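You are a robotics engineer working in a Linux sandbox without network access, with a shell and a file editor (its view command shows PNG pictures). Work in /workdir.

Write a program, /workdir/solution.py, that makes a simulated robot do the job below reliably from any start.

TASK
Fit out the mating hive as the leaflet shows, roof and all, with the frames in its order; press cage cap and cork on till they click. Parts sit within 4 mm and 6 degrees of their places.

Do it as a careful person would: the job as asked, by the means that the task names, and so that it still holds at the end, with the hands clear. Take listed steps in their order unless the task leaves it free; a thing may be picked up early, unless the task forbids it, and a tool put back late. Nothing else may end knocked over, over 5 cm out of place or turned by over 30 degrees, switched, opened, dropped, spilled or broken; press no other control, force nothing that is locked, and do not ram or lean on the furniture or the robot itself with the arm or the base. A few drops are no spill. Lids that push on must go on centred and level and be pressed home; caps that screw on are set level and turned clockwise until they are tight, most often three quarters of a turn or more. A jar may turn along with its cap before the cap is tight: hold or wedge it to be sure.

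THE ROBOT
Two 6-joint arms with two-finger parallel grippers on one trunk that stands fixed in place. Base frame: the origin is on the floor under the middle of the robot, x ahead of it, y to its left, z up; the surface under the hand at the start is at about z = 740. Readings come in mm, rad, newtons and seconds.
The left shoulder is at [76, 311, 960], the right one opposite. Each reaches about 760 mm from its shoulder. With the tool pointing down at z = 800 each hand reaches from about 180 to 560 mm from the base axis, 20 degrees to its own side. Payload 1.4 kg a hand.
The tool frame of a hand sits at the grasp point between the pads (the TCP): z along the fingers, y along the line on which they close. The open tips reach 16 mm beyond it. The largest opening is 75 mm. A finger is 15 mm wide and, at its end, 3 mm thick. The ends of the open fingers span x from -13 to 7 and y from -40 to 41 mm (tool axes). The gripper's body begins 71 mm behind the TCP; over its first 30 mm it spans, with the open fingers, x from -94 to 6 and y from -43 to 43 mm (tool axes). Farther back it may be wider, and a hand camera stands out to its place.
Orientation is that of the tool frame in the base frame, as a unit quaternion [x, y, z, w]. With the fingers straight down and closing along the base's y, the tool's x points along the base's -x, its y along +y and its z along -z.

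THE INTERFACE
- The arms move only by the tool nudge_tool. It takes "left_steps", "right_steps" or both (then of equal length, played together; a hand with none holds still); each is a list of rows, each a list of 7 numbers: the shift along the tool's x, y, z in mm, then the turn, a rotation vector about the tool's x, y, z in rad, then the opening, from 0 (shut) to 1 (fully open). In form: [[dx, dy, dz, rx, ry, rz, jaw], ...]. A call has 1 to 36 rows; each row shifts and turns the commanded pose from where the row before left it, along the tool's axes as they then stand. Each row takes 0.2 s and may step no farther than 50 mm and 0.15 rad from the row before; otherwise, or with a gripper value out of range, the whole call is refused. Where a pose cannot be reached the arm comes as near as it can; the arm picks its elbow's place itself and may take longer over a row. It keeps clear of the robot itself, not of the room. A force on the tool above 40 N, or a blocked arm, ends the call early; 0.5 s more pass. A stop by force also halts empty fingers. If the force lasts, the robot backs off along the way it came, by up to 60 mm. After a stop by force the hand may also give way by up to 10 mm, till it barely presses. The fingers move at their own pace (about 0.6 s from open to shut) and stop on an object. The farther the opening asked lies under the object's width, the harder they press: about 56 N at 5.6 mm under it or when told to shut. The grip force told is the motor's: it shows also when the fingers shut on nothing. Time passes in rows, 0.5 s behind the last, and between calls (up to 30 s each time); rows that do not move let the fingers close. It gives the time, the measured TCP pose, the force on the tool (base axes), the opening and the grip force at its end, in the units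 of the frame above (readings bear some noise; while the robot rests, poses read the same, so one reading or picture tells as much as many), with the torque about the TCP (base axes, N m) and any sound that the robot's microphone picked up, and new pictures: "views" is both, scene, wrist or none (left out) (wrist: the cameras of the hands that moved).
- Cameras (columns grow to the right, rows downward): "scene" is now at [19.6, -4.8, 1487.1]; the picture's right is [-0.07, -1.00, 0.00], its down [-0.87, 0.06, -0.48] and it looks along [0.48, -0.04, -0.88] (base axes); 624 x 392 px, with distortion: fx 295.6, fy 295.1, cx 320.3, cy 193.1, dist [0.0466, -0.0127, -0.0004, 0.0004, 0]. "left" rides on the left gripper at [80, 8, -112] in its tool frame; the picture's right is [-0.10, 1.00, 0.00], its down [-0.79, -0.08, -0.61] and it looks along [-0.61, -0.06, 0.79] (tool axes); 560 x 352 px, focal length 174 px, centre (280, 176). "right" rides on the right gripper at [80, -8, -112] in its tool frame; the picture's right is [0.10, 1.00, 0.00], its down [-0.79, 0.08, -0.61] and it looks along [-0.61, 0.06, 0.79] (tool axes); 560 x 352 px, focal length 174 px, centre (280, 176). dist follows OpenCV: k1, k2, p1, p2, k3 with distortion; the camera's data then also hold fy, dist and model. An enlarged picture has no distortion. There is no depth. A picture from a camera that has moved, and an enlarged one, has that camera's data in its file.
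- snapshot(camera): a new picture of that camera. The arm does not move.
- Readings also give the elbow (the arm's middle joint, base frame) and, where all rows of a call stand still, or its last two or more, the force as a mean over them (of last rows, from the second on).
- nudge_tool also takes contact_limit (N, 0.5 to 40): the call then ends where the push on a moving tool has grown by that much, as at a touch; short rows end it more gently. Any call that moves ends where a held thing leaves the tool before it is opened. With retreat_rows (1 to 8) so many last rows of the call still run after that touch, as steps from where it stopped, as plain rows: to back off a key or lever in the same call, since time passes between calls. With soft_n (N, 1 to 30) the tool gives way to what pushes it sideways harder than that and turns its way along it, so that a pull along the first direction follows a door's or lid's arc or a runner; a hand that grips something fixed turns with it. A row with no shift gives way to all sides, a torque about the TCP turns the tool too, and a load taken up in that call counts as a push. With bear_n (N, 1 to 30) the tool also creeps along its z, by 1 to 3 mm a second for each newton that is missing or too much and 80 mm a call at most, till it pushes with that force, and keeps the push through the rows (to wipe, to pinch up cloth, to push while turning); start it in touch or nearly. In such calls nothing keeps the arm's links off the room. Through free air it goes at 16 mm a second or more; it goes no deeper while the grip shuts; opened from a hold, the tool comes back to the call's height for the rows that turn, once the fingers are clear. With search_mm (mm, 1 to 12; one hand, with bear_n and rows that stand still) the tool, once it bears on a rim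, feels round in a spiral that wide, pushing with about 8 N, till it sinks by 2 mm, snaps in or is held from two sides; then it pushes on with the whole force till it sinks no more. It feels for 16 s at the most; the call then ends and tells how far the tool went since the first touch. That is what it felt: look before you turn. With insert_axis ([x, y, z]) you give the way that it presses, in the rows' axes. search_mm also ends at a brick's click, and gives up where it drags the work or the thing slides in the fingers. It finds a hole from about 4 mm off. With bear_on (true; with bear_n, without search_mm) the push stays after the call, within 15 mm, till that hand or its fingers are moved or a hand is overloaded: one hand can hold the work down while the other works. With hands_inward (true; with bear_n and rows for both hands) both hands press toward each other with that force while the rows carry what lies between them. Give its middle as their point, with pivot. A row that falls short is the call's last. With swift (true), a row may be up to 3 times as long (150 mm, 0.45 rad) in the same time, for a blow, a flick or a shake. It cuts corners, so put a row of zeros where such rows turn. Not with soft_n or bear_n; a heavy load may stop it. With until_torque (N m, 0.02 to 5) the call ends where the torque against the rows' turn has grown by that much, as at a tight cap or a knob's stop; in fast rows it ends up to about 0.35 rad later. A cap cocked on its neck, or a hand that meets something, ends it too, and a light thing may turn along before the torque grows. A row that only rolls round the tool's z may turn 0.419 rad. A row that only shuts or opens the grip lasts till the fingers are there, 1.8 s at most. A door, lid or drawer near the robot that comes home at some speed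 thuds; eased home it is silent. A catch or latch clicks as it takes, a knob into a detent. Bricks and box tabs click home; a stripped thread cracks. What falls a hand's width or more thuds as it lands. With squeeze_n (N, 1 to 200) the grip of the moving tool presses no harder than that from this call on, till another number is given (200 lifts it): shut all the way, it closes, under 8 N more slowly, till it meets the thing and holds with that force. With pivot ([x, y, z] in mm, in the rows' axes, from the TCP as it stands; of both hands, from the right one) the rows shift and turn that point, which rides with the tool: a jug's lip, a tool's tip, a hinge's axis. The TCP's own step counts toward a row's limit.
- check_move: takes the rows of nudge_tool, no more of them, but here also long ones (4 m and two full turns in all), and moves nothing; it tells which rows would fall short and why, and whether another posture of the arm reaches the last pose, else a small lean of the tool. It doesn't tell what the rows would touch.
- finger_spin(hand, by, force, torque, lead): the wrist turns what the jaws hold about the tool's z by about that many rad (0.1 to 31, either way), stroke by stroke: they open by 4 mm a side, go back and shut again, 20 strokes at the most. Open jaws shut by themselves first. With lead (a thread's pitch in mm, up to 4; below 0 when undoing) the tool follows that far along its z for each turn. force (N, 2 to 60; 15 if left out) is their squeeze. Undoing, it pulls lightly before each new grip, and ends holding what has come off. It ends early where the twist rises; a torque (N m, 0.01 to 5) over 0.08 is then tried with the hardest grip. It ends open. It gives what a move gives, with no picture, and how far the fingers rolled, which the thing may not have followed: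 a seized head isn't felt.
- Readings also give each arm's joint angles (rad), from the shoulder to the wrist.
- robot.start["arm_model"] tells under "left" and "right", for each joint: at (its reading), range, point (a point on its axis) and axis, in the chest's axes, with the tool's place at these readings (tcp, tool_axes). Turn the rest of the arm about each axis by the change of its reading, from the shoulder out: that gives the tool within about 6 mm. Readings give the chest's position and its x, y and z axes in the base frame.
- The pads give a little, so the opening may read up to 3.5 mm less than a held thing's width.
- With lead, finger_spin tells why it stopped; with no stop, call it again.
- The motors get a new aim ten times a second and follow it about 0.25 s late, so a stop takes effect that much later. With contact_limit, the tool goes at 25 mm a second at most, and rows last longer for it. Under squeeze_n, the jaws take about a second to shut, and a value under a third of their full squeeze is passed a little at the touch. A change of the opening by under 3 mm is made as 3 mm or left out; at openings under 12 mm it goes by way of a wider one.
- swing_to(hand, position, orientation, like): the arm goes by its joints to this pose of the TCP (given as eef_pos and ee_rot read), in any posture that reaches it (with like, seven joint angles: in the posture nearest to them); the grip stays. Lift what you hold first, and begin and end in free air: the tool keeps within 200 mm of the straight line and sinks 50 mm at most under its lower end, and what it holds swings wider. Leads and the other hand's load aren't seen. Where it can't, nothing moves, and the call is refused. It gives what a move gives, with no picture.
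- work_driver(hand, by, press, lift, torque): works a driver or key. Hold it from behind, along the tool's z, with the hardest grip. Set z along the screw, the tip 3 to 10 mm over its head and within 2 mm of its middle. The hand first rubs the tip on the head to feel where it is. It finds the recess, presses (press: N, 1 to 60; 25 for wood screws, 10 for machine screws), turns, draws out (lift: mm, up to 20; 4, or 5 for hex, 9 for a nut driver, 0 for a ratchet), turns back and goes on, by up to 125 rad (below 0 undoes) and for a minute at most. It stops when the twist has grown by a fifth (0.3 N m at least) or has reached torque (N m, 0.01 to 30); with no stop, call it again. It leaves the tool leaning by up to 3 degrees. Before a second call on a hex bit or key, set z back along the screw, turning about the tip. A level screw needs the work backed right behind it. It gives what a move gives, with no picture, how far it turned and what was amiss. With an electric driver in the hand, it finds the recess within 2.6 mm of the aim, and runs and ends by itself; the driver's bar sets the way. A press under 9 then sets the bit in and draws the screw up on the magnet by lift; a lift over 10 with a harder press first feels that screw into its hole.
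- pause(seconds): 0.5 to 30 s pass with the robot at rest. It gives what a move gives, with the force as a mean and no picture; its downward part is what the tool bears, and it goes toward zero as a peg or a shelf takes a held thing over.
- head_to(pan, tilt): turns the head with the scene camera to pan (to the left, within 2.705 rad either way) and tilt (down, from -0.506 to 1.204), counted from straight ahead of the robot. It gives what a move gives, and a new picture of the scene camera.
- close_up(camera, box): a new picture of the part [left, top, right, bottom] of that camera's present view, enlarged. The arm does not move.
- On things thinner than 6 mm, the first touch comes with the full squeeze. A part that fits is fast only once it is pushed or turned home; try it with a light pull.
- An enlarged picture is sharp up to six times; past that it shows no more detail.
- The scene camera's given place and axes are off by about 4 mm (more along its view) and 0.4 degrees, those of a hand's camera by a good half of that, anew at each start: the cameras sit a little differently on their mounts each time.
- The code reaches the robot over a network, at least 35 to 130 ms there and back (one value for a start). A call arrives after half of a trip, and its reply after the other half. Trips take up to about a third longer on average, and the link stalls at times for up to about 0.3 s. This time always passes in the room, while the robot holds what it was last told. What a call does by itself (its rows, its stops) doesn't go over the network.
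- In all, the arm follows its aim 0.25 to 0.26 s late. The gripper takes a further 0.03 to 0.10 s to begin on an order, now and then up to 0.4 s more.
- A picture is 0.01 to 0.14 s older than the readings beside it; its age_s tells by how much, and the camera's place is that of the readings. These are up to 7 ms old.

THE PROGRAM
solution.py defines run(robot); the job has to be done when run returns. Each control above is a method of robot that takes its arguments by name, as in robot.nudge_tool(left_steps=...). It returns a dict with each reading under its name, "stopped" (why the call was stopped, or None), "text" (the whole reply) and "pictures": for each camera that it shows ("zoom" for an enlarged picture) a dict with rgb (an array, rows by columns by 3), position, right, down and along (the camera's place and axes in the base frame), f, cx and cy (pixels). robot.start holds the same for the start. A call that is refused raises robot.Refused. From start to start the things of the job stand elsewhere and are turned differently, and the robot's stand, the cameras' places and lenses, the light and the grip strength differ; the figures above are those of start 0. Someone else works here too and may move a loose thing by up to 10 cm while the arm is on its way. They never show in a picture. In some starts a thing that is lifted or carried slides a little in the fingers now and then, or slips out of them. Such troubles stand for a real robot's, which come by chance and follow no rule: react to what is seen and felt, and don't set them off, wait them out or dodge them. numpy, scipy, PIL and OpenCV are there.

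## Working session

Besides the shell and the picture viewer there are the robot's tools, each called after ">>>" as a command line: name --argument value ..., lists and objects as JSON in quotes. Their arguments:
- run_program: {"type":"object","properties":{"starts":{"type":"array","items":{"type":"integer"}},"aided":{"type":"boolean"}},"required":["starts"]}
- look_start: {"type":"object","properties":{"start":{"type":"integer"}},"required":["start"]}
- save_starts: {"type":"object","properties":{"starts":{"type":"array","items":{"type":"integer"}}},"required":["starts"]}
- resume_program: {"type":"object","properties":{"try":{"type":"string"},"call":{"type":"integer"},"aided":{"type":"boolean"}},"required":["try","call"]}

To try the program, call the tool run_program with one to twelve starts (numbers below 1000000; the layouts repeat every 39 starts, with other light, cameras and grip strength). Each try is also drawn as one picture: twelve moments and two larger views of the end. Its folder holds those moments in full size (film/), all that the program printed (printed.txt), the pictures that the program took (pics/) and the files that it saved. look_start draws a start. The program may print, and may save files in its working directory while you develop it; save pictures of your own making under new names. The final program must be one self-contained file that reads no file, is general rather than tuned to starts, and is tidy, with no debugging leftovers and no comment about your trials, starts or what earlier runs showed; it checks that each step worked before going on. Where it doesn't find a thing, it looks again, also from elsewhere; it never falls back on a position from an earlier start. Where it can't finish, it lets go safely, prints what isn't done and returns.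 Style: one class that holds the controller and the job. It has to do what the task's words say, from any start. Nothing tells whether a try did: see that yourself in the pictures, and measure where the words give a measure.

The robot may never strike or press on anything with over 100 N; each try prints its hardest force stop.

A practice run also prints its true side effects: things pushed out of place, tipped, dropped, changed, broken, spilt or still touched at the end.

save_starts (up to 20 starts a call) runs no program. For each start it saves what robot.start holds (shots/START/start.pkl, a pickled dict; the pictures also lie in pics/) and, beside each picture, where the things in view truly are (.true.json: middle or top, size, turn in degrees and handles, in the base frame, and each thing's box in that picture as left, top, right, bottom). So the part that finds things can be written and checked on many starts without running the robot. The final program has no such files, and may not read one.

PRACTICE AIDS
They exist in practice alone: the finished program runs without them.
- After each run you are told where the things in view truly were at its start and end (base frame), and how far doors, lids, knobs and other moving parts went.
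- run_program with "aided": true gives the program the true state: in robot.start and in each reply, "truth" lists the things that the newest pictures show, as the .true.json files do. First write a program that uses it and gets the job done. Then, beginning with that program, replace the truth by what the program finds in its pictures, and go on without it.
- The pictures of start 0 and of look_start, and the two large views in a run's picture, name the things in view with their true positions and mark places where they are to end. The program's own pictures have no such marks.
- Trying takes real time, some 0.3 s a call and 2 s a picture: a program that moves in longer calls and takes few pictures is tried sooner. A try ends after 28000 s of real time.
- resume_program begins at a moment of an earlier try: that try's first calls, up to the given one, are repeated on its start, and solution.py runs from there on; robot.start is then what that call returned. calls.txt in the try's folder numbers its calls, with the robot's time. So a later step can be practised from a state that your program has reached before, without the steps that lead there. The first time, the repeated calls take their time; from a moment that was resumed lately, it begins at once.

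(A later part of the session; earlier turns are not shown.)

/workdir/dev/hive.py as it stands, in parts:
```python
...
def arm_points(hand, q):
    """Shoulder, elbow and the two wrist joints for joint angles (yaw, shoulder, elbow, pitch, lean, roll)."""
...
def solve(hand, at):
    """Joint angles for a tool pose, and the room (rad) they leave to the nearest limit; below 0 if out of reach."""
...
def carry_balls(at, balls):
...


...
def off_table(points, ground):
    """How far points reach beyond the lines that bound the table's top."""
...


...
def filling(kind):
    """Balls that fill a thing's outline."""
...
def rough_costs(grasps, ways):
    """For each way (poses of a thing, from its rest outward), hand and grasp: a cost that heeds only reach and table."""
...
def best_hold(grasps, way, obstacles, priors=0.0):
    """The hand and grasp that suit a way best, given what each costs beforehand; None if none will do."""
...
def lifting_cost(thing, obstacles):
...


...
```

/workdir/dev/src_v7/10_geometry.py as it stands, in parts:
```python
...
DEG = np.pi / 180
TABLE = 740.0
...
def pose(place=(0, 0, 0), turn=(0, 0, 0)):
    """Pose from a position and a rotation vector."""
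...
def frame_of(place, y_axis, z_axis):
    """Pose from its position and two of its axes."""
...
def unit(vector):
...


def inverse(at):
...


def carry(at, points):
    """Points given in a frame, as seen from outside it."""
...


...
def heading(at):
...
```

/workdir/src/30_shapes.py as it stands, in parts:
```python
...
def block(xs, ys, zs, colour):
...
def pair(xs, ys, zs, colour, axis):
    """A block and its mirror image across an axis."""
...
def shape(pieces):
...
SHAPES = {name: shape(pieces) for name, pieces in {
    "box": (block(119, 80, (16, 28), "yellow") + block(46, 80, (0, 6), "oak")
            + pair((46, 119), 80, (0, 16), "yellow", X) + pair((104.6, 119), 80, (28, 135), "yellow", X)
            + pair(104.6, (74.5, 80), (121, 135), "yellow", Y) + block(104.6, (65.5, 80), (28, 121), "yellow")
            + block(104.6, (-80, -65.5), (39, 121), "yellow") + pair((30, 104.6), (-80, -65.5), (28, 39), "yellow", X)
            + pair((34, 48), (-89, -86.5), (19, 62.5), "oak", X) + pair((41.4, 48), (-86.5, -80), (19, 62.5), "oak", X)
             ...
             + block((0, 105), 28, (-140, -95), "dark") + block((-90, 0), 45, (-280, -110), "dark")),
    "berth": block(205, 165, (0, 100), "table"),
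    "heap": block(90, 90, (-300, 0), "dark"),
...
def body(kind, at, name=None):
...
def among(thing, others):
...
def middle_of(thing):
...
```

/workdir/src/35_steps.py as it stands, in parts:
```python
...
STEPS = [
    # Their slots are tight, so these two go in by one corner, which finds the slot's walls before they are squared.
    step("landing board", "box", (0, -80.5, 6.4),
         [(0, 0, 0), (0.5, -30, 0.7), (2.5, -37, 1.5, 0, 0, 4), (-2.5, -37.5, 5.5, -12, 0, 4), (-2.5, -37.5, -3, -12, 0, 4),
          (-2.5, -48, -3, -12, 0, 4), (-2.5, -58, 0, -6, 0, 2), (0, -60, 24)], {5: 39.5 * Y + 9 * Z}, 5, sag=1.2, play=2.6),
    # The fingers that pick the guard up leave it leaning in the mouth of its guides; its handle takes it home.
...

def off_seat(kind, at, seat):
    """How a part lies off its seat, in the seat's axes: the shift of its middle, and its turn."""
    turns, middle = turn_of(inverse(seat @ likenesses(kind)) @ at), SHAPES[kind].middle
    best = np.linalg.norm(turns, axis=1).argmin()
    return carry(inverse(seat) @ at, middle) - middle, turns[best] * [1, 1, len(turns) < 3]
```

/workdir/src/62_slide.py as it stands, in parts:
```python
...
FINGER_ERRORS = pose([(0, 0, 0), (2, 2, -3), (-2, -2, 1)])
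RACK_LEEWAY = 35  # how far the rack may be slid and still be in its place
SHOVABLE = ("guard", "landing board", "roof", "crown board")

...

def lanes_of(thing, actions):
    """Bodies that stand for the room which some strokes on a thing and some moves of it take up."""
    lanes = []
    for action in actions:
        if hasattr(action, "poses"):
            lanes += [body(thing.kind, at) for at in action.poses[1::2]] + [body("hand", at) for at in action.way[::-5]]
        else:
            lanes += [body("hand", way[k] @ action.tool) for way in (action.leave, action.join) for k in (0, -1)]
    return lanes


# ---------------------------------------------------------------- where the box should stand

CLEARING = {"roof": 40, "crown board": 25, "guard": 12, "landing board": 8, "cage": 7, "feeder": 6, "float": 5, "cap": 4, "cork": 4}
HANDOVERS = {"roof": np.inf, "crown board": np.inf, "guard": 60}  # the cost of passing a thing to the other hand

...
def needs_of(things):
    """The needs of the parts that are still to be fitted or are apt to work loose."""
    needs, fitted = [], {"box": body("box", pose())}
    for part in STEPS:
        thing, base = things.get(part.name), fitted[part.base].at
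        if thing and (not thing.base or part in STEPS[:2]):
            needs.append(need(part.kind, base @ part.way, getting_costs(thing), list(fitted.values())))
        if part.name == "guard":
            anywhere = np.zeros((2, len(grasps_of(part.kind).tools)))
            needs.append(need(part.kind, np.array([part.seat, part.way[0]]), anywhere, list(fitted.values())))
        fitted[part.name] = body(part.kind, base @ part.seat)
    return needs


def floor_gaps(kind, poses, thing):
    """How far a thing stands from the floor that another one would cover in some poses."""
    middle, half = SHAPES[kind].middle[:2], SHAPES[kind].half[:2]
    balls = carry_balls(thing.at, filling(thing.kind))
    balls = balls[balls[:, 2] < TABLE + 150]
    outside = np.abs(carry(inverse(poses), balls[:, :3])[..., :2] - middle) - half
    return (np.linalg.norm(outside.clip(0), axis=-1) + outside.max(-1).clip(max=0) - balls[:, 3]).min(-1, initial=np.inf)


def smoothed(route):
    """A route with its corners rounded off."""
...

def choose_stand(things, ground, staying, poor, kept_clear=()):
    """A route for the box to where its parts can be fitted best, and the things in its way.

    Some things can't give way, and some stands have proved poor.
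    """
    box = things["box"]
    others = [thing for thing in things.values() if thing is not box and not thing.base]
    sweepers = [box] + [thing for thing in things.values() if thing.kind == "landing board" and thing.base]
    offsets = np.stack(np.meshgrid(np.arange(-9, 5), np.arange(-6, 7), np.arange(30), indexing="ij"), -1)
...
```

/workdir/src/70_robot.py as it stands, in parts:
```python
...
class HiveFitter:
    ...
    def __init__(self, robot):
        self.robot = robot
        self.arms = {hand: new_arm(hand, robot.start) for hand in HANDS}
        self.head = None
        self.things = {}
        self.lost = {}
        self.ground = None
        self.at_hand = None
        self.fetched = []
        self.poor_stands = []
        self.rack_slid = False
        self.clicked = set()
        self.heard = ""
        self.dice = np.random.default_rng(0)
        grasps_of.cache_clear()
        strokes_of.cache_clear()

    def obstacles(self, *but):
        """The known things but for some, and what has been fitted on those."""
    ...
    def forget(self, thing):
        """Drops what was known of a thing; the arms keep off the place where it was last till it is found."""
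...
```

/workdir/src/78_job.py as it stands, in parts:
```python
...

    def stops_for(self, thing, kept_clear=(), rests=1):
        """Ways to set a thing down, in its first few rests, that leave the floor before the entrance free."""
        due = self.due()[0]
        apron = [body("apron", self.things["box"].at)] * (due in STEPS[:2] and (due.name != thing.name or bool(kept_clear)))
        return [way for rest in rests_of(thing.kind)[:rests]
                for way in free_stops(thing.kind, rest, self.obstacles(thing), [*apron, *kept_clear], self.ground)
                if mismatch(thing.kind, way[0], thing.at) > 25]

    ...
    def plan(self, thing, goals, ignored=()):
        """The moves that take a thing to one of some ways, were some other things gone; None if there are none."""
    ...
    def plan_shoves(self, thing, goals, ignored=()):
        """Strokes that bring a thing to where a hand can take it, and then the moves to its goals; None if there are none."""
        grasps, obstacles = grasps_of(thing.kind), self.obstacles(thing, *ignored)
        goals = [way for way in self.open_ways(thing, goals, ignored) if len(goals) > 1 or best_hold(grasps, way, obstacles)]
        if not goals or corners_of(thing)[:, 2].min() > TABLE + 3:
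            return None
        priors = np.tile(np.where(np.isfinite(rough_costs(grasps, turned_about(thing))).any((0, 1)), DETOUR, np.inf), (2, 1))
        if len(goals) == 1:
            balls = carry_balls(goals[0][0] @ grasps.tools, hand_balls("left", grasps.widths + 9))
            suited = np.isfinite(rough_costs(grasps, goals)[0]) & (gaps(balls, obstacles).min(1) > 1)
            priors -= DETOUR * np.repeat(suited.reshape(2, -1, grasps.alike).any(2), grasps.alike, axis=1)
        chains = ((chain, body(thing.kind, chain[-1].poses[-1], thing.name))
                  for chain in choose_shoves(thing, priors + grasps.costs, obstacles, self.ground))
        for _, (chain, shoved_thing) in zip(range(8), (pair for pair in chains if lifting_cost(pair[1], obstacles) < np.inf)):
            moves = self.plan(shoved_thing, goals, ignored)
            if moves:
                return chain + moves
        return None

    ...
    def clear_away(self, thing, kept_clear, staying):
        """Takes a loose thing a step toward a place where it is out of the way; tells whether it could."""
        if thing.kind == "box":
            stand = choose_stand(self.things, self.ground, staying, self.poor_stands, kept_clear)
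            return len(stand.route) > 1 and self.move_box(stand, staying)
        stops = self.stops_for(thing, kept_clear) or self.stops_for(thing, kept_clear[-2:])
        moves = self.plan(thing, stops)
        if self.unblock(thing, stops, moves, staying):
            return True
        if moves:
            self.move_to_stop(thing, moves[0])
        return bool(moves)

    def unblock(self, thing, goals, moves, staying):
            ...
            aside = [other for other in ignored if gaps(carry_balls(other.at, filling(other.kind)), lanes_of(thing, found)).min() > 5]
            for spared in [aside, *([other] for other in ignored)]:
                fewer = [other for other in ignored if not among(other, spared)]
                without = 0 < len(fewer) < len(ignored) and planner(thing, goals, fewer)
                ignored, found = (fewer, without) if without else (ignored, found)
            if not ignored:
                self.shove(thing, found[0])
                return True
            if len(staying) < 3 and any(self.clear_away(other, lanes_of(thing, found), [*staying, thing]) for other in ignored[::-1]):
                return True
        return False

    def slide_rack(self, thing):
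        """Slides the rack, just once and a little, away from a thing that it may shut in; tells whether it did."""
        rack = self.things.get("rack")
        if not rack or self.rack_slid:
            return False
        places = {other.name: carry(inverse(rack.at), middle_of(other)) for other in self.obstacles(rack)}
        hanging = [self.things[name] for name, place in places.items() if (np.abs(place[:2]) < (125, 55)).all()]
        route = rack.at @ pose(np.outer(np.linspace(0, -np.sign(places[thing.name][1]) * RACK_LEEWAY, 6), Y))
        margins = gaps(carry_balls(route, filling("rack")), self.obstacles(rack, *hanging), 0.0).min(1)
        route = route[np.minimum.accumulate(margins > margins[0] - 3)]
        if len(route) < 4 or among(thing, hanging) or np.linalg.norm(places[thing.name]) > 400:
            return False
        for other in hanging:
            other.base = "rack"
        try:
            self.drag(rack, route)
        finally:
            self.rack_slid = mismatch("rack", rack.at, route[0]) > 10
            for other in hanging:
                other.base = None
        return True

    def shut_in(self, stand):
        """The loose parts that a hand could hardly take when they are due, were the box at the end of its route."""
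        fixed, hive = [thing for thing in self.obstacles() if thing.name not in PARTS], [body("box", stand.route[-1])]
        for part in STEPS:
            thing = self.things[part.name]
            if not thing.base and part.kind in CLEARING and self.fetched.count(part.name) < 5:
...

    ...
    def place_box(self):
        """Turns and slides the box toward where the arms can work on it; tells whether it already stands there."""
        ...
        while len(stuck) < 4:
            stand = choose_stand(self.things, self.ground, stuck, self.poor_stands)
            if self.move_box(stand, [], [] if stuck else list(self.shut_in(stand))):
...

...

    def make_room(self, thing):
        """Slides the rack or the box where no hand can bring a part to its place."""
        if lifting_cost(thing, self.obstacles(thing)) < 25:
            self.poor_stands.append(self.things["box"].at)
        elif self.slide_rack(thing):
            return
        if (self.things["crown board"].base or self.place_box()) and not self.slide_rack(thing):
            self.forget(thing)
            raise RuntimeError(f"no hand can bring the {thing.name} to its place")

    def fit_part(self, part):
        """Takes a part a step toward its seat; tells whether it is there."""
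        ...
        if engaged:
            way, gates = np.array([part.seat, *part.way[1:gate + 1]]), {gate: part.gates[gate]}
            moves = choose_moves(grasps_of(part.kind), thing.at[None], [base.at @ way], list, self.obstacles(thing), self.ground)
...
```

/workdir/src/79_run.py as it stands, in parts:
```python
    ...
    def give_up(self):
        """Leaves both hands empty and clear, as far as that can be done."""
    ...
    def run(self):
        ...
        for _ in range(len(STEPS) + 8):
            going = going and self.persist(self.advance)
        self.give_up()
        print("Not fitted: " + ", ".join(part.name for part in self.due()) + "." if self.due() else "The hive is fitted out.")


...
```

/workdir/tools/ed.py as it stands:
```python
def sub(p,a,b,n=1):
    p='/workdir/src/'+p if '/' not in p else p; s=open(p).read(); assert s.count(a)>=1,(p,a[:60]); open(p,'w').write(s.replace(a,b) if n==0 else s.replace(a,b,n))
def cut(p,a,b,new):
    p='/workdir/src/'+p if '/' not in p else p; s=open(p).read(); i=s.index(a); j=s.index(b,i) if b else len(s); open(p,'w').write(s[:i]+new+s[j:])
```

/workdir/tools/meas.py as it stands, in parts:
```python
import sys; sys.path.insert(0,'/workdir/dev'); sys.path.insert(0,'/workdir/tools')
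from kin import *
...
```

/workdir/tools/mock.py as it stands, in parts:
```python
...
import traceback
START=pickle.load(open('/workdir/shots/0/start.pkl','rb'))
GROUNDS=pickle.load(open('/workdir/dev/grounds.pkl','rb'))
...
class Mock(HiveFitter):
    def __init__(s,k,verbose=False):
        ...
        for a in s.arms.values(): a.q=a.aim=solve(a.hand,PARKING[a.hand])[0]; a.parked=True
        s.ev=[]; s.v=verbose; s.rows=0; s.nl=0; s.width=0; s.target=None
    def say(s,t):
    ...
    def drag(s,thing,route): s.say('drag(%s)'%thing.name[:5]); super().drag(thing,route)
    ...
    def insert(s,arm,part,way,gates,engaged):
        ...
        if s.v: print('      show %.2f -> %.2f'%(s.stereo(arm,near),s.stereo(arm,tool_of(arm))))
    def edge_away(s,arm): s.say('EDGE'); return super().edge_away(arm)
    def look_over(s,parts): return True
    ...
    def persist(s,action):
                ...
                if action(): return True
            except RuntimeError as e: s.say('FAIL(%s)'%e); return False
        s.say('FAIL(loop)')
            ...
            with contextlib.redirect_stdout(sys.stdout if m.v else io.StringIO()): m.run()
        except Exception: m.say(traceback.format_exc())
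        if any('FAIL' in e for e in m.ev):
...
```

```bash
cd /workdir; cp -r src dev/src_v8; cat > /tmp/e1.py <<'E'
import sys; sys.path[:0]=['/workdir/tools','/workdir']
from ed import *
sub('30_shapes.py','''    "berth":''','''    "forearm": block(48, 48, (-20, 340), "dark"),
    "berth":''')
cut('62_slide.py','def lanes_of(thing, actions):','# ---------------------------------------------------------------- where the box','''def lane_of(hand, tool):
    """Bodies that stand for a hand in a pose and for its forearm."""
    _, elbow, _, wrist = arm_points(hand, solve(hand, tool)[0])
    return [body("forearm", frame_of(wrist, unit(np.cross(Z, elbow - wrist)), unit(elbow - wrist))), body("hand", tool)]


def lanes_of(thing, actions):
    """Bodies that stand for the room which some strokes on a thing and some moves of it take up."""
    lanes = []
    for action in actions:
        if hasattr(action, "poses"):
            lanes, tools = lanes + [body(thing.kind, at) for at in action.poses[1::2]], action.way[::-5]
        else:
            tools = [way[k] @ action.tool for way in (action.leave, action.join) for k in (0, -1)]
        lanes += [lane for tool in tools for lane in lane_of(action.hand, tool)]
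    return lanes


''')
sub('62_slide.py','where the box should stand','where the box and the rack should stand')
sub('62_slide.py','''RACK_LEEWAY = 35  # how far the rack may be slid and still be in its place
''','')
sub('62_slide.py','''HANDOVERS =''','''RACK_LEEWAY = 30  # how far from its place the rack may be left
HANDOVERS =''')
sub('62_slide.py','''    middle, half = SHAPES[kind].middle[:2], SHAPES[kind].half[:2]
    balls = carry_balls(thing.at, filling(thing.kind))
    balls = balls[balls[:, 2] < TABLE + 150]
    outside = np.abs(carry(inverse(poses), balls[:, :3])[..., :2] - middle) - half
''','''    form, balls = SHAPES[kind], carry_balls(thing.at, filling(thing.kind))
    balls = balls[balls[:, 2] < TABLE + 2 * form.half[2] + 25]
    outside = np.abs(carry(inverse(poses), balls[:, :3])[..., :2] - form.middle[:2]) - form.half[:2]
''')
cut('62_slide.py','def choose_stand(',None,'''def in_lanes(kind, poses, lanes):
    return np.any([floor_gaps(kind, poses, lane) < 5 for lane in lanes], axis=0)


def off_place(kind, poses, place):
    """How far the corners of a thing in some poses lie, at most, from where they would be in another."""
    return np.linalg.norm(carry(poses, SHAPES[kind].hull) - carry(place, SHAPES[kind].hull), axis=-1).max(-1)


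def slides_of(sweepers, others, prices, ground):
    """Poses on a grid for the first of some things that slide together, what it costs to get to each, and the routes.

    prices tells what it costs to clear each of the other things away.
    """
    first = sweepers[0]
    offsets = np.stack(np.meshgrid(np.arange(-9, 7), np.arange(-6, 7), np.arange(30), indexing="ij"), -1)
    numbers = np.arange(offsets[..., 0].size).reshape(offsets.shape[:3])
    offsets, start = offsets.reshape(-1, 3), numbers[9, 6, 0]
    poses = pose(first.at[:3, 3] + offsets * [20, 20, 0], np.outer(heading(first.at) + 12 * DEG * offsets[:, 2], Z))
    apart = np.min([[floor_gaps(own.kind, poses @ inverse(first.at) @ own.at, thing) for thing in others]
                    for own in sweepers], axis=0)
    blocked, feet = apart < np.minimum(apart[:, [start]] - 1, 7), carry(poses, first.shape.hull)
    too_near = (off_table(feet, ground) > -10) | (feet[..., 0].min(1) < 225)
    links = []
    for shift in product((-1, 0, 1), repeat=3):
        ends = np.roll(numbers, shift, (0, 1, 2)).ravel()
        lengths = 0.01 + 0.3 * np.linalg.norm(shift) + prices @ (blocked[:, ends] & ~blocked) + 1000 * too_near[ends]
        links.append(np.c_[lengths, numbers.ravel(), ends][np.abs(offsets[ends] - offsets)[:, :2].max(1) < 2])
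    lengths, *pairs = np.concatenate(links).T
    totals, before = dijkstra(csr_matrix((lengths, np.array(pairs, int))), indices=start, return_predecessors=True)

    def route_to(node):
        route = [node]
        while route[0] != start:
            route.insert(0, before[route[0]])
        return Record(route=poses[route], blockers=[thing for thing, hit in zip(others, blocked[:, route].any(1)) if hit])

    return Record(poses=poses, totals=totals + 4 * (totals > 0), even=offsets.sum(1) % 2 == 0, route_to=route_to)


def clearing_prices(things, staying, prices=CLEARING):
    return np.array([1000 if among(thing, staying) else prices.get(thing.kind, 1000) for thing in things])


def choose_berth(rack, home, others, ground, staying, kept_clear):
    """A route that takes the rack out of some lanes, or else home, and the things in its way; None if there is none."""
    slides = slides_of([rack], others, clearing_prices(others, staying, CLEARING | {"box": 30}), ground)
    off = off_place("rack", slides.poses, home)
    unfit = in_lanes("rack", slides.poses, kept_clear) if kept_clear else off > RACK_LEEWAY
    totals = slides.totals + 500 * unfit + off / 10 + 10 * (off > RACK_LEEWAY)
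    return slides.route_to(totals.argmin()) if totals.min() < 400 else None


def choose_stand(things, ground, staying, poor, kept_clear=()):
    """A route for the box to where its parts can be fitted best, and the things in its way.

    Some things can't give way, and some stands have proved poor.
    """
    box = things["box"]
    others = [thing for thing in things.values() if thing is not box and not thing.base]
    sweepers = [box] + [thing for thing in things.values() if thing.kind == "landing board" and thing.base]
    prices = clearing_prices(others, staying)
    slides = slides_of(sweepers, others, prices, ground)
    poses, totals = slides.poses, slides.totals + 500 * in_lanes("box", slides.poses, kept_clear)
    totals += sum(60 * (off_place("box", poses, stand) < 70) for stand in poor)
    if not all(things[part.name].base for part in STEPS[:2]):
        totals += prices.clip(max=60) @ np.array([floor_gaps("apron", poses, thing) < 0 for thing in others])
    nodes, needs = np.flatnonzero((totals < totals.min() + 100) & slides.even), needs_of(things)
    hopeless = 15 if kept_clear else 150

    def rough(want, nodes):
        costs = rough_costs(want.grasps, poses[nodes, None] @ want.way) + want.priors
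        return costs.min((1, 2), initial=np.inf).clip(max=hopeless)

    for want in needs:
        totals[nodes] += rough(want, nodes)
        nodes = nodes[totals[nodes] < totals[nodes].min() + 40]
    lasting, best, least = [thing for thing in others if CLEARING.get(thing.kind, 1000) > 20], None, np.inf
    for node in sorted(nodes, key=totals.__getitem__)[:80]:
        for want in needs:
            if totals[node] < least and want.way[0, 2, 3] < 60 and want.way[0, 1, 3] < -60:
                hive = [body(thing.kind, poses[node] @ thing.at) for thing in want.fitted]
                hold = best_hold(want.grasps, poses[node] @ want.way, lasting + hive, want.priors)
                totals[node] += min(hold.cost if hold else np.inf, hopeless) - rough(want, [node])[0]
        if totals[node] < least:
            best, least = node, totals[node]
    return slides.route_to(best)


''')
sub('62_slide.py','np.array([part.seat, part.way[0]])','way_home(part)')
sub('35_steps.py','def off_seat(','''def way_home(part):
    """The way of a part that has already passed its last gate."""
    return np.array([part.seat, *part.way[1:min(part.gates) + 1]])


def off_seat(''')
sub('78_job.py','way, gates = np.array([part.seat, *part.way[1:gate + 1]]), {gate','way, gates = way_home(part), {gate')
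sub('70_robot.py','self.rack_slid = False','self.rack_home = None')
sub('78_job.py','''[*apron, *kept_clear], self.ground)''','''[*apron, *self.reserved(), *kept_clear], self.ground)''')
sub('78_job.py','''    def stops_for(self''','''    def reserved(self):
        """The rack's own place, while it is away."""
        return [] if self.rack_home is None else [body("rack", self.rack_home, "place of the rack")]

    def best_stand(self, staying, kept_clear=()):
        things = self.things | {place.name: place for place in self.reserved()}
        return choose_stand(things, self.ground, staying, self.poor_stands, kept_clear)

    def stops_for(self''')
sub('78_job.py','choose_stand(self.things, self.ground, staying, self.poor_stands, kept_clear)','self.best_stand(staying, kept_clear)')
sub('78_job.py','choose_stand(self.things, self.ground, stuck, self.poor_stands)','self.best_stand(stuck)')
sub('78_job.py','''for other in ignored[::-1]):
                return True
        return False
''','''for other in ignored[::-1]):
                return True
        return not moves and len(staying) < 3 and self.slide_rack_aside(thing, goals, boxes + loose, staying)
''')
cut('78_job.py','    def slide_rack(self, thing):','    def shut_in(','''    def in_rack(self):
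        rack = self.things["rack"]
        return [thing for thing in self.obstacles(rack) if (np.abs(carry(inverse(rack.at), middle_of(thing))[:2]) < (125, 55)).all()]

    def slide_rack(self, kept_clear, staying):
        """Takes the rack a step toward a place outside some lanes, or else toward its own; tells whether it could."""
        rack, hanging = self.things["rack"], self.in_rack()
        self.rack_home = rack.at if self.rack_home is None else self.rack_home
        others = [thing for thing in self.obstacles(rack, *hanging) if not thing.base]
        berth = choose_berth(rack, self.rack_home, others, self.ground, staying, kept_clear)
        if not berth or len(berth.route) < 2:
            return False
        if berth.blockers:
            lanes = [*kept_clear, *(body("rack", at) for at in berth.route)]
            return any(self.clear_away(thing, lanes, [*staying, rack]) for thing in berth.blockers)
        for thing in hanging:
            thing.base = "rack"
        try:
            self.drag(rack, smoothed(berth.route))
        finally:
            for thing in hanging:
                thing.base = None
        return True

    def slide_rack_aside(self, thing, goals, ignored, staying):
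        """Makes way for a hand where it is the rack that keeps it off a thing; tells whether it did."""
        rack = self.things.get("rack")
        if not rack or among(rack, staying) or among(thing, self.in_rack()):
            return False
        ignored = [rack, *self.in_rack(), *ignored]
        found = self.plan(thing, goals, ignored) or self.plan_shoves(thing, goals, ignored)
        return bool(found) and self.slide_rack(lanes_of(thing, found), [*staying, thing])

    def rack_is_back(self):
        return self.rack_home is None or off_place("rack", self.things["rack"].at, self.rack_home) < RACK_LEEWAY + 5

    def put_rack_back(self):
        """Takes the rack a step toward its place; tells whether there is no more to be done about it."""
        return self.rack_is_back() or not self.slide_rack([], [self.things["box"]])

''')
cut('78_job.py','    def make_room(self','    def fit_part(','''    def make_room(self, thing):
        """Tries another stand for the box where no hand can bring a part to its place."""
        if lifting_cost(thing, self.obstacles(thing)) < np.inf:
            self.poor_stands.append(self.things["box"].at)
        if self.things["crown board"].base or self.place_box():
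            self.forget(thing)
            raise RuntimeError(f"no hand can bring the {thing.name} to its place")

''')
sub('79_run.py','''            going = going and self.persist(self.advance)
        self.give_up()
''','''            self.persist(self.put_rack_back)
            going = going and self.persist(self.advance)
        self.give_up()
        if not self.rack_is_back():
            print("The rack isn't back in its place.")
''')
E
python3 /tmp/e1.py; python3 build.py; grep -n "def frame_of" -A6 src/10_geometry.py; cd tools; export OMP_NUM_THREADS=1; (QUIET=1 python3 mock.py 11 5 & QUIET=1 python3 mock.py 16 1; wait)
```

```text
41:def frame_of(place, y_axis, z_axis):
42-    """Pose from its position and two of its axes."""
43-    z_axis = unit(z_axis)
44-    x_axis = unit(np.cross(y_axis, z_axis))
45-    out = pose(place)
46-    out[:3, :3] = np.c_[x_axis, np.cross(z_axis, x_axis), z_axis]
47-    return out
11 99s sim252 looks27 <flo21> stop(landi,r4) <flo21> drag(box) stop(float,l8) drag(rack) drag(rack) stop(roof,r1) drag(rack) shove(guard,l40,-16) drag(rack) FAIL(no hand can slide the rack) drag(rack) FAIL(no hand can slide the rack) drag(rack) FAIL(no hand can slide the rack) drag(rack) FAIL(no hand can slide the rack) drag(rack) FAIL(no hand can slide the rack) drag(rack) FAIL(no hand can slide the rack) drag(rack) FAIL(no hand can slide the rack) drag(rack) FAIL(no hand can slide the rack) drag(rack) FAIL(no hand can slide the rack) drag(rack) FAIL(no hand can slide the rack) drag(rack) FAIL(no hand can slide the rack) drag(rack) FAIL(no hand can slide the rack) drag(rack) FAIL(no hand can slide the rack) drag(rack) FAIL(no hand can slide the rack) drag(rack) FAIL(no hand can slide the rack) drag(rack) FAIL(no hand can slide the rack) drag(rack) FAIL(no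 hand can slide the rack) drag(rack) FAIL(no hand can slide the rack) drag(rack) FAIL(no hand can slide the rack) drag(rack) FAIL(no hand can slide the rack) drag(rack) FAIL(no hand can slide the rack) drag(rack) FAIL(no hand can slide the rack)
16 137s sim353 looks37 stop(float,l5) stop(feede,l3) drag(box) stop(crown,r2) stop(cap,r3) drag(box) drag(box) draw(cage,r20,-0) stop(cage,r27) drag(box) drag(box) FAIL(no hand can bring the landing board to its place)
5 116s sim287 looks31 stop(feede,r1) drag(box) drag(box) stop(float,l3) draw(landi,l60,0) stop(landi,l9) stop(landi,l3) lan:l10 FAIL(no hand can bring the guard to its place)
1 156s sim570 looks60 stop(float,l4) drag(box) draw(landi,r120,0) stop(float,l5) drag(rack) stop(cork,r3) drag(box) drag(box) drag(box) draw(cage,l80,0) stop(cage,l18) drag(box) drag(rack) stop(cap,r9) stop(landi,r10) stop(landi,r7) lan:r6 FAIL(no hand can bring the guard to its place)
```

```bash
cd /workdir/tools; export OMP_NUM_THREADS=1; python3 - <<'E'
from ed import *
sub('/workdir/tools/mock.py','''    def edge_away(s,arm)''','''    def slide_rack(s,kept,staying):
        if s.v:
            rack=s.things['rack']; home=rack.at if s.rack_home is None else s.rack_home
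            b=choose_berth(rack,home,[t for t in s.obstacles(rack,*s.in_rack()) if not t.base],s.ground,staying,kept)
            print('     rack',[t.name for t in staying],rack.at[:2,3].round(),'->',b and (b.route[-1][:2,3].round(),round(heading(b.route[-1])/DEG),len(b.route),[t.name for t in b.blockers]))
            from top import top
            s.nr=getattr(s,'nr',0)+1; cv2.imwrite('/tmp/f/r%d_%d.png'%(s.k,s.nr),top(s.things.values(),[body('rack',b.route[-1])] if b else [],balls=np.concatenate([np.zeros((0,4))]+[(lambda x:x[x[:,2]<TABLE+119])(carry_balls(l.at,filling(l.kind))) for l in kept]),k=.42))
        return super().slide_rack(kept,staying)
    def edge_away(s,arm)''')
sub('/workdir/tools/mock.py','s.ev=[];','s.ev=[]; s.k=k;')
sub('/workdir/tools/mock.py',"except RuntimeError as e: s.say('FAIL(%s)'%e); return False","except RuntimeError as e: s.say('FAIL(%s)'%e); raise StopIteration")
sub('/workdir/tools/mock.py',"        except Exception: m.say","        except StopIteration: pass\n        except Exception: m.say")
E
rm /tmp/f/r*; (python3 mock.py 11 5 >/tmp/o1 & python3 mock.py 16 1 > /tmp/o2; wait); grep -v show /tmp/o1 | cut -c1-170; grep -v show /tmp/o2 | cut -c1-170
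```

```text
   stop(landi,r4)
   drag(box)
   stop(float,l8)
     rack ['cage'] [329. 307.] -> (array([389., 187.]), -1, 9, [])
   drag(rack)
     rack ['cage'] [359. 277.] -> (array([379., 177.]), -139, 7, [])
   drag(rack)
   stop(roof,r1)
     rack ['cage'] [349. 227.] -> (array([389., 187.]), -1, 9, [])
   drag(rack)
   shove(guard,l40,-16)
     rack ['cage'] [389. 237.] -> (array([369., 197.]), -139, 10, [])
   drag(rack)
   FAIL(no hand can slide the rack)
11 89s sim244 looks27 <flo21> stop(landi,r4) <flo21> drag(box) stop(float,l8) drag(rack) drag(rack) stop(roof,r1) drag(rack) shove(guard,l40,-16) drag(rack) FAIL(no hand 
   stop(feede,r1)
     rack ['guard'] [410. 253.] -> None
   drag(box)
     rack ['guard'] [410. 253.] -> None
   drag(box)
     rack ['guard'] [410. 253.] -> None
   stop(float,l3)
   draw(landi,l60,0)
   stop(landi,l9)
   stop(landi,l3)
   lan:l10
     rack ['box', 'guard'] [410. 253.] -> None
     rack ['guard'] [410. 253.] -> None
   FAIL(no hand can bring the guard to its place)
5 128s sim278 looks31 stop(feede,r1) drag(box) drag(box) stop(float,l3) draw(landi,l60,0) stop(landi,l9) stop(landi,l3) lan:l10 FAIL(no hand can bring the guard to its pl
   stop(float,l5)
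     rack ['landing board'] [517. 153.] -> None
   stop(feede,l3)
     rack ['landing board'] [517. 153.] -> None
     rack ['guard'] [517. 153.] -> None
   drag(box)
     rack ['landing board'] [517. 153.] -> None
   stop(crown,r2)
     rack ['landing board'] [517. 153.] -> None
   stop(cap,r3)
     rack ['landing board'] [517. 153.] -> None
   drag(box)
   drag(box)
   draw(cage,r20,-0)
   stop(cage,r27)
   drag(box)
   drag(box)
   FAIL(no hand can bring the landing board to its place)
16 150s sim346 looks37 stop(float,l5) stop(feede,l3) drag(box) stop(crown,r2) stop(cap,r3) drag(box) drag(box) draw(cage,r20,-0) stop(cage,r27) drag(box) drag(box) FAIL(n
   stop(float,l4)
   drag(box)
   draw(landi,r120,0)
     rack ['guard'] [538. 286.] -> (array([538., 386.]), -89, 6, ['float'])
   stop(float,l5)
     rack ['guard'] [538. 286.] -> (array([538., 386.]), -89, 6, [])
   drag(rack)
     rack ['guard'] [538. 386.] -> (array([538., 386.]), -89, 1, [])
   stop(cork,r3)
     rack ['guard'] [538. 386.] -> (array([538., 386.]), -89, 1, [])
   drag(box)
   drag(box)
   drag(box)
   draw(cage,l80,0)
   stop(cage,l18)
   drag(box)
     rack ['box'] [538. 386.] -> (array([538., 286.]), -89, 6, [])
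   drag(rack)
   stop(cap,r9)
   stop(landi,r10)
   stop(landi,r7)
   lan:r6
   FAIL(no hand can bring the guard to its place)
1 173s sim561 looks60 stop(float,l4) drag(box) draw(landi,r120,0) stop(float,l5) drag(rack) stop(cork,r3) drag(box) drag(box) drag(box) draw(cage,l80,0) stop(cage,l18) drrm: cannot remove '/tmp/f/r*': No such file or directory
```

```bash
cd /workdir/tools; ls /tmp/f/r*; python3 -c "
import cv2,numpy as np
im=[cv2.imread('/tmp/f/%s.png'%k) for k in ('r11_1','r11_2','r5_3','r16_1','r1_2','r1_4')]
cv2.imwrite('/tmp/m.png',np.vstack([np.hstack(im[:2]),np.hstack(im[2:4]),np.hstack(im[4:])]))"
```

```text
/tmp/f/r11_1.png
/tmp/f/r11_2.png
/tmp/f/r11_3.png
/tmp/f/r11_4.png
/tmp/f/r16_1.png
/tmp/f/r16_2.png
/tmp/f/r16_3.png
/tmp/f/r16_4.png
/tmp/f/r16_5.png
/tmp/f/r16_6.png
/tmp/f/r1_1.png
/tmp/f/r1_2.png
/tmp/f/r1_3.png
/tmp/f/r1_4.png
/tmp/f/r1_5.png
/tmp/f/r5_1.png
/tmp/f/r5_2.png
/tmp/f/r5_3.png
/tmp/f/r5_4.png
/tmp/f/r5_5.png
```

View /tmp/m.png

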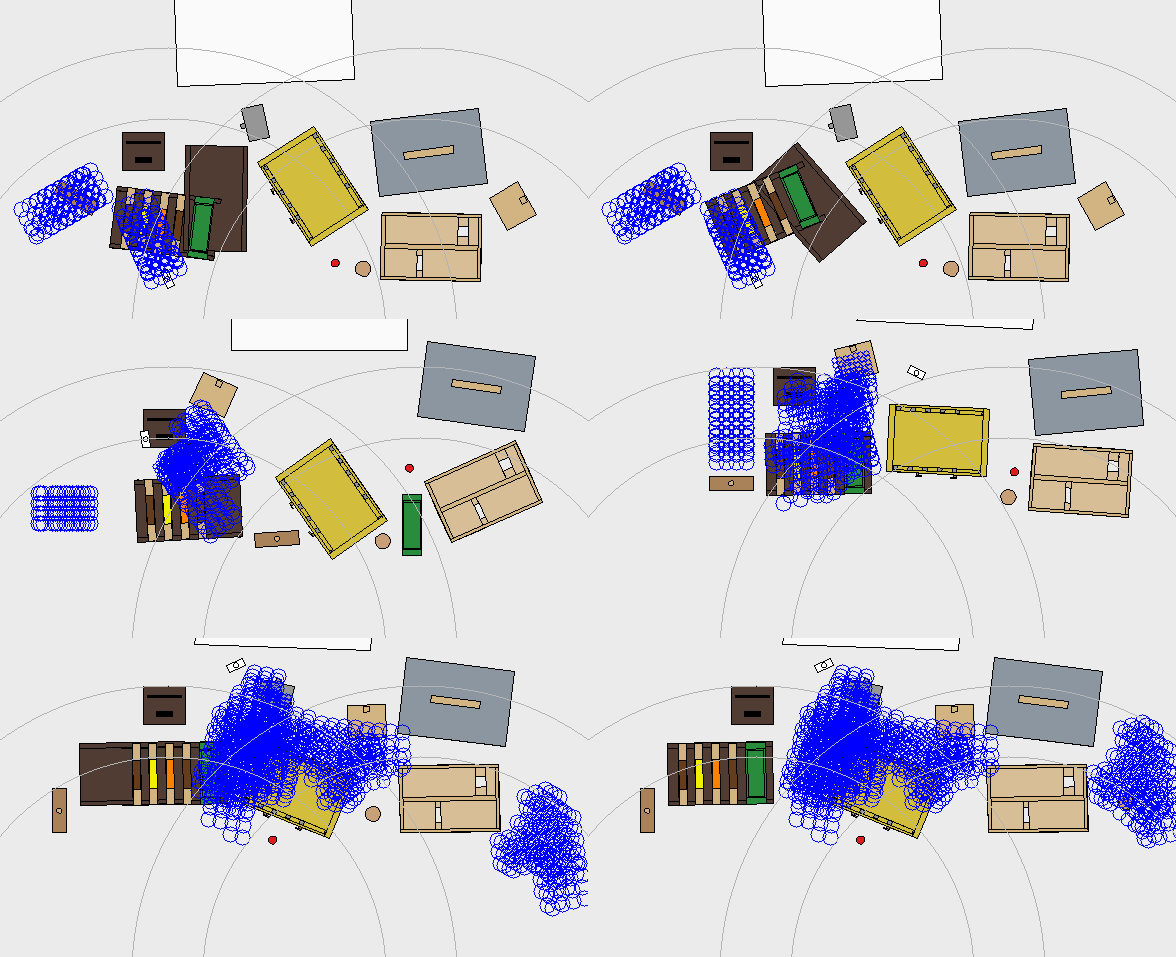

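```bash
cd /workdir; cat > /tmp/e1.py <<'E'
import sys; sys.path[:0]=['/workdir/tools','/workdir']
from ed import *
sub('30_shapes.py','''    "forearm": block(48, 48, (-20, 340), "dark"),
''','')
cut('62_slide.py','def lane_of(hand, tool):','# ---------------------------------------------------------------- where the box','''def lanes_of(thing, actions):
    """Bodies that stand for the room which some strokes on a thing and some moves of it take up."""
    lanes = []
    for action in actions:
        if hasattr(action, "poses"):
            lanes += [body(thing.kind, at) for at in action.poses[1::2]] + [body("hand", at) for at in action.way[::-5]]
        else:
            lanes += [body("hand", way[k] @ action.tool) for way in (action.leave, action.join) for k in (0, -1)]
    return lanes


''')
sub('62_slide.py','TABLE + 2 * form.half[2] + 25]','TABLE + 150]')
cut('62_slide.py','def in_lanes(','def off_place(','')
sub('62_slide.py','''    poses, totals = slides.poses, slides.totals + 500 * in_lanes("box", slides.poses, kept_clear)
''','''    poses = slides.poses
    totals = slides.totals + 500 * np.any([floor_gaps("box", poses, lane) < 5 for lane in kept_clear], axis=0)
''')
sub('62_slide.py','even=offsets.sum(1) % 2 == 0, route_to','offsets=offsets, route_to')
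sub('62_slide.py','& slides.even)','& (slides.offsets.sum(1) % 2 == 0))')
cut('62_slide.py','def choose_berth(','def choose_stand(','''def rack_routes(rack, home, others, ground, staying):
    """Routes along which the rack can be slid, with the things in their way; first those that end handily near its place."""
    slides = slides_of([rack], others, clearing_prices(others, staying, CLEARING | {"box": 30}), ground)
    off = off_place("rack", slides.poses, home)
    totals = slides.totals + off / 8 + 100 * (off > RACK_LEEWAY)
    while totals.min() < 200:
        node = totals.argmin()
        yield slides.route_to(node)
        totals[np.linalg.norm((slides.poses - slides.poses[node])[:, :2, 3], axis=1) < 25] = np.inf


''')
cut('78_job.py','    def in_rack(self):','    def shut_in(','''    def in_rack(self):
        rack = self.things["rack"]
        return [thing for thing in self.obstacles(rack) if (np.abs(carry(inverse(rack.at), middle_of(thing))[:2]) < (125, 55)).all()]

    @contextmanager
    def loaded_rack(self):
        """Gives the rack; meanwhile, what hangs in it counts as a part of it."""
        hanging = self.in_rack()
        for thing in hanging:
            thing.base = "rack"
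        try:
            yield self.things["rack"]
        finally:
            for thing in hanging:
                thing.base = None

    def rack_routes(self, staying):
        with self.loaded_rack() as rack:
            others = [thing for thing in self.obstacles(rack) if not thing.base]
        return rack_routes(rack, rack.at if self.rack_home is None else self.rack_home, others, self.ground, staying)

    def slide_rack(self, berth, staying):
        """Clears one thing out of the rack's way, or else slides the rack along its route; tells whether it could."""
        if berth.blockers:
            lanes = [body("rack", at) for at in berth.route]
            return any(self.clear_away(thing, lanes, [*staying, self.things["rack"]]) for thing in berth.blockers)
        with self.loaded_rack() as rack:
            self.rack_home = rack.at if self.rack_home is None else self.rack_home
            self.drag(rack, smoothed(berth.route))
        return True

    def would_do(self, thing, goals, ignored, rack_at):
        """Tells whether a thing could be got to its goals, were some things gone and the rack elsewhere."""
        with self.loaded_rack() as rack:
            before = rack.at
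            self.shift(rack, rack_at)
            found = self.plan(thing, goals, ignored) or self.plan_shoves(thing, goals, ignored)
            self.shift(rack, before)
        return bool(found)

    def slide_rack_aside(self, thing, goals, loose, boxes, staying):
        """Makes way for a hand where it is the rack that keeps it off a thing; tells whether it did."""
        rack = self.things.get("rack")
        if not rack or among(rack, staying) or among(thing, self.in_rack()):
            return False
        for ignored in [loose, loose + boxes][:1 + len(boxes)]:
            if self.would_do(thing, goals, [rack, *ignored], rack.at):
                for berth in islice(self.rack_routes([*staying, thing]), 40):
                    if len(berth.route) > 1 and self.would_do(thing, goals, ignored, berth.route[-1]):
                        return self.slide_rack(berth, [*staying, thing])
        return False

    def rack_is_back(self):
        return self.rack_home is None or off_place("rack", self.things["rack"].at, self.rack_home) < RACK_LEEWAY + 5

    def put_rack_back(self):
        """Takes the rack a step toward its place; tells whether there is no more to be done about it."""
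        if self.rack_is_back():
            return True
        berth = next(self.rack_routes([self.things["box"]]))
        return off_place("rack", berth.route[-1], self.rack_home) > RACK_LEEWAY or not self.slide_rack(berth, [self.things["box"]])

''')
sub('78_job.py','goals, boxes + loose, staying)','goals, loose, boxes, staying)')
sub('78_job.py','for _, (chain, shoved_thing) in zip(range(8), (pair for pair in chains if lifting_cost(pair[1], obstacles) < np.inf)):','for chain, shoved_thing in islice((pair for pair in chains if lifting_cost(pair[1], obstacles) < np.inf), 8):')
cut('/workdir/tools/mock.py','    def slide_rack(s,kept,staying):','    def edge_away','''    def slide_rack(s,b,staying):
        if s.v: print('     rack',[t.name for t in staying],s.things['rack'].at[:2,3].round(),'->',b.route[-1][:2,3].round(),round(heading(b.route[-1])/DEG),len(b.route),[t.name for t in b.blockers])
        return super().slide_rack(b,staying)
''')
E
python3 /tmp/e1.py; head -30 src/10_geometry.py; cat build.py
```

```text
"""Fits out a mating hive with two arms.

Every part is known by its shape. The cameras find the shapes, a planner picks grasps and paths
that keep clear of them, and each step is checked in pictures before the next one begins.
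Lengths are in mm, angles in rad, poses are 4x4 matrices (often stacked).
"""
from functools import cache, partial
from heapq import heappop, heappush
from itertools import product
from types import SimpleNamespace as Record

import cv2
import numpy as np
from scipy.linalg import expm
from scipy.sparse import csr_matrix
from scipy.sparse.csgraph import dijkstra
from scipy.spatial import ConvexHull
from scipy.spatial.transform import Rotation

X, Y, Z = np.eye(3)
DEG = np.pi / 180
TABLE = 740.0


# ---------------------------------------------------------------- poses

def pose(place=(0, 0, 0), turn=(0, 0, 0)):
    """Pose from a position and a rotation vector."""
    place, turn = np.broadcast_arrays(np.asarray(place, float), np.asarray(turn, float))
    out = np.zeros(place.shape[:-1] + (4, 4))
import glob,sys
text=''.join(open(f).read() for f in sorted(glob.glob('/workdir/src/*.py')))
open('/workdir/dev/hive.py','w').write(text)
if len(sys.argv)>1:
    open('/workdir/solution.py','w').write(text+''.join('\n\n'+open('/workdir/dev/'+a+'.py').read() for a in sys.argv[1:] if a!='clean'))
```

```bash
cd /workdir; cat > /tmp/e1.py <<'E'
import sys; sys.path[:0]=['/workdir/tools','/workdir']
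from ed import *
sub('10_geometry.py','from functools','from contextlib import contextmanager\nfrom functools')
sub('10_geometry.py','import product','import islice, product')
sub('78_job.py','''            if self.would_do(thing, goals, [rack, *ignored], rack.at):
''','''            if self.would_do(thing, goals, [rack, *ignored], rack.at) and not self.would_do(thing, goals, ignored, rack.at):
''')
sub('78_job.py','if len(berth.route) > 1 and self.would_do','if self.would_do')
E
python3 /tmp/e1.py; python3 build.py; cd tools; export OMP_NUM_THREADS=1; (python3 mock.py 11 5 >/tmp/o1 & python3 mock.py 16 1 > /tmp/o2; wait); grep -E "rack|sim" /tmp/o1 | cut -c1-470; grep -E "rack|sim" /tmp/o2 | cut -c1-470
```

```text
     rack ['cage'] [329. 307.] -> [369. 187.] -1 9 []
   drag(rack)
     rack ['cage'] [359. 277.] -> [379. 177.] -139 7 []
   drag(rack)
     rack ['cage'] [349. 227.] -> [389. 187.] -1 9 []
   drag(rack)
     rack ['cage'] [389. 237.] -> [369. 177.] -139 10 []
   drag(rack)
   FAIL(no hand can slide the rack)
11 108s sim244 looks27 <flo21> stop(landi,r4) <flo21> drag(box) stop(float,l8) drag(rack) drag(rack) stop(roof,r1) drag(rack) shove(guard,l40,-16) drag(rack) FAIL(no hand can slide the rack)
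     rack ['guard'] [410. 253.] -> [390. 273.] -87 2 []
   drag(rack)
5 179s sim342 looks38 stop(feede,r1) drag(rack) stop(cage,l4) shove(guard,l80,-35) shove(guard,l100,-33) shove(guard,l60,-25) stop(float,l3) drag(box) stop(feede,r3) stop(landi,l10) lan:r8 FAIL(no hand can bring the guard to its place)
     rack ['landing board'] [517. 153.] -> [457. 173.] -89 4 []
   drag(rack)
16 80s sim60 looks7 stop(float,l5) drag(rack) Traceback (most recent call last):
     rack ['cage'] [538. 286.] -> [518. 306.] -89 2 []
   drag(rack)
1 150s sim449 looks48 stop(float,l4) drag(box) draw(landi,r120,0) drag(rack) stop(cork,r3) drag(box) drag(box) drag(box) draw(cage,l80,0) drag(box) stop(cap,r9) stop(landi,r10) stop(landi,r7) lan:r6 FAIL(no hand can bring the guard to its place)
```

```bash
cd /workdir/tools; grep -A22 Traceback /tmp/o2 | head -40 | tail -24;  python3 -c "
import cv2,numpy as np
im=[cv2.imread('/tmp/f/%s.png'%k) for k in ('11','5','1','1')]
cv2.imwrite('/tmp/m.png',np.vstack([np.hstack(im[:2]),np.hstack(im[2:4])]))"
```

```text
  File "/workdir/dev/hive.py", line 2628, in clear_away
    if self.unblock(thing, stops, moves, staying):
       ~~~~~~~~~~~~^^^^^^^^^^^^^^^^^^^^^^^^^^^^^^
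  File "/workdir/tools/mock.py", line 53, in unblock
    t=time.time(); n=len(s.ev); r=super().unblock(thing,goals,moves,staying)
                                  ~~~~~~~~~~~~~~~^^^^^^^^^^^^^^^^^^^^^^^^^^^
  File "/workdir/dev/hive.py", line 2661, in unblock
--
16 80s sim60 looks7 stop(float,l5) drag(rack) Traceback (most recent call last):
  File "/workdir/tools/mock.py", line 82, in <module>
    with contextlib.redirect_stdout(sys.stdout if m.v else io.StringIO()): m.run()
                                                                           ~~~~~^^
  File "/workdir/dev/hive.py", line 2914, in run
    going = self.persist(self.survey) and self.persist(self.place_box)
                                          ~~~~~~~~~~~~^^^^^^^^^^^^^^^^
  File "/workdir/tools/mock.py", line 65, in persist
    if action(): return True
       ~~~~~~^^
  File "/workdir/dev/hive.py", line 2757, in place_box
    if self.move_box(stand, [], [] if stuck else list(self.shut_in(stand))):
       ~~~~~~~~~~~~~^^^^^^^^^^^^^^^^^^^^^^^^^^^^^^^^^^^^^^^^^^^^^^^^^^^^^^^
  File "/workdir/dev/hive.py", line 2744, in move_box
    if self.clear_away(thing, berth + kept_clear, staying and [*staying, self.things["box"]]):
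       ~~~~~~~~~~~~~~~^^^^^^^^^^^^^^^^^^^^^^^^^^^^^^^^^^^^^^^^^^^^^^^^^^^^^^^^^^^^^^^^^^^^^^^
```

View /tmp/m.png

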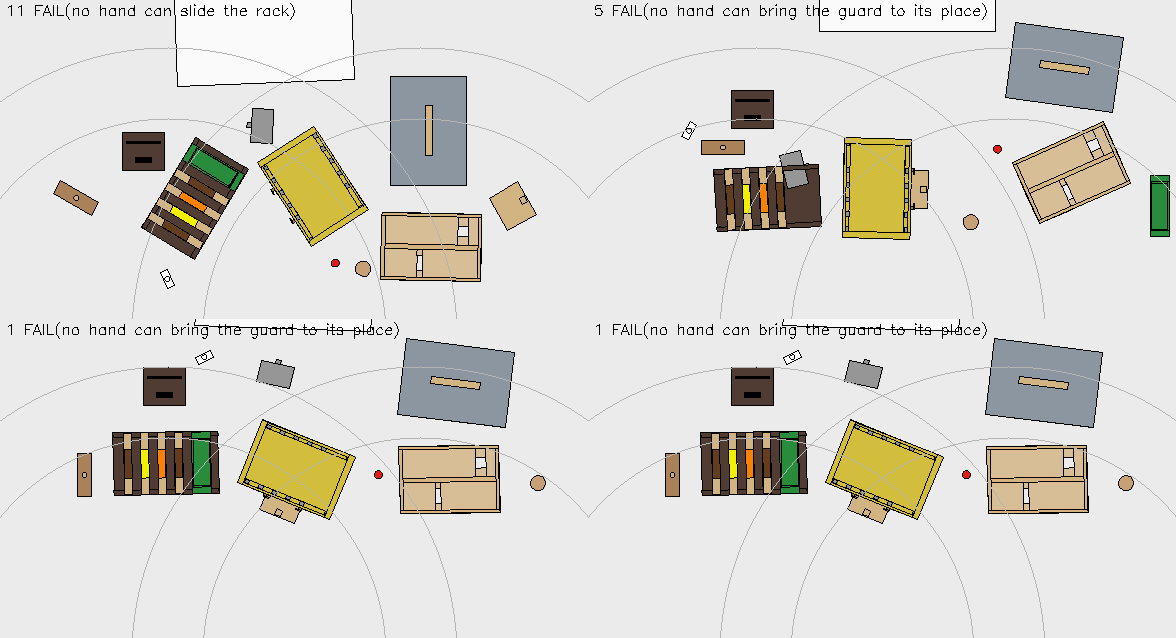

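```bash
cd /workdir/tools; grep -B12 -m1 "^16 " /tmp/o2 | head -30
```

```text
                                ~~~~~~~~~~~~~~~^^^^^^^^^^^^^^^^^^^^^^^^^^^^^^^^^^^^^^^^^^^^^^^^^^
  File "/workdir/dev/hive.py", line 2624, in clear_away
    stand = self.best_stand(staying, kept_clear)
  File "/workdir/dev/hive.py", line 2579, in best_stand
    return choose_stand(things, self.ground, staying, self.poor_stands, kept_clear)
  File "/workdir/dev/hive.py", line 1710, in choose_stand
    nodes = nodes[totals[nodes] < totals[nodes].min() + 40]
                                  ~~~~~~~~~~~~~~~~~^^
    return umr_minimum(a, axis, None, out, keepdims, initial, where)
ValueError: zero-size array to reduction operation minimum which has no identity

16 80s sim60 looks7 stop(float,l5) drag(rack) Traceback (most recent call last):
```

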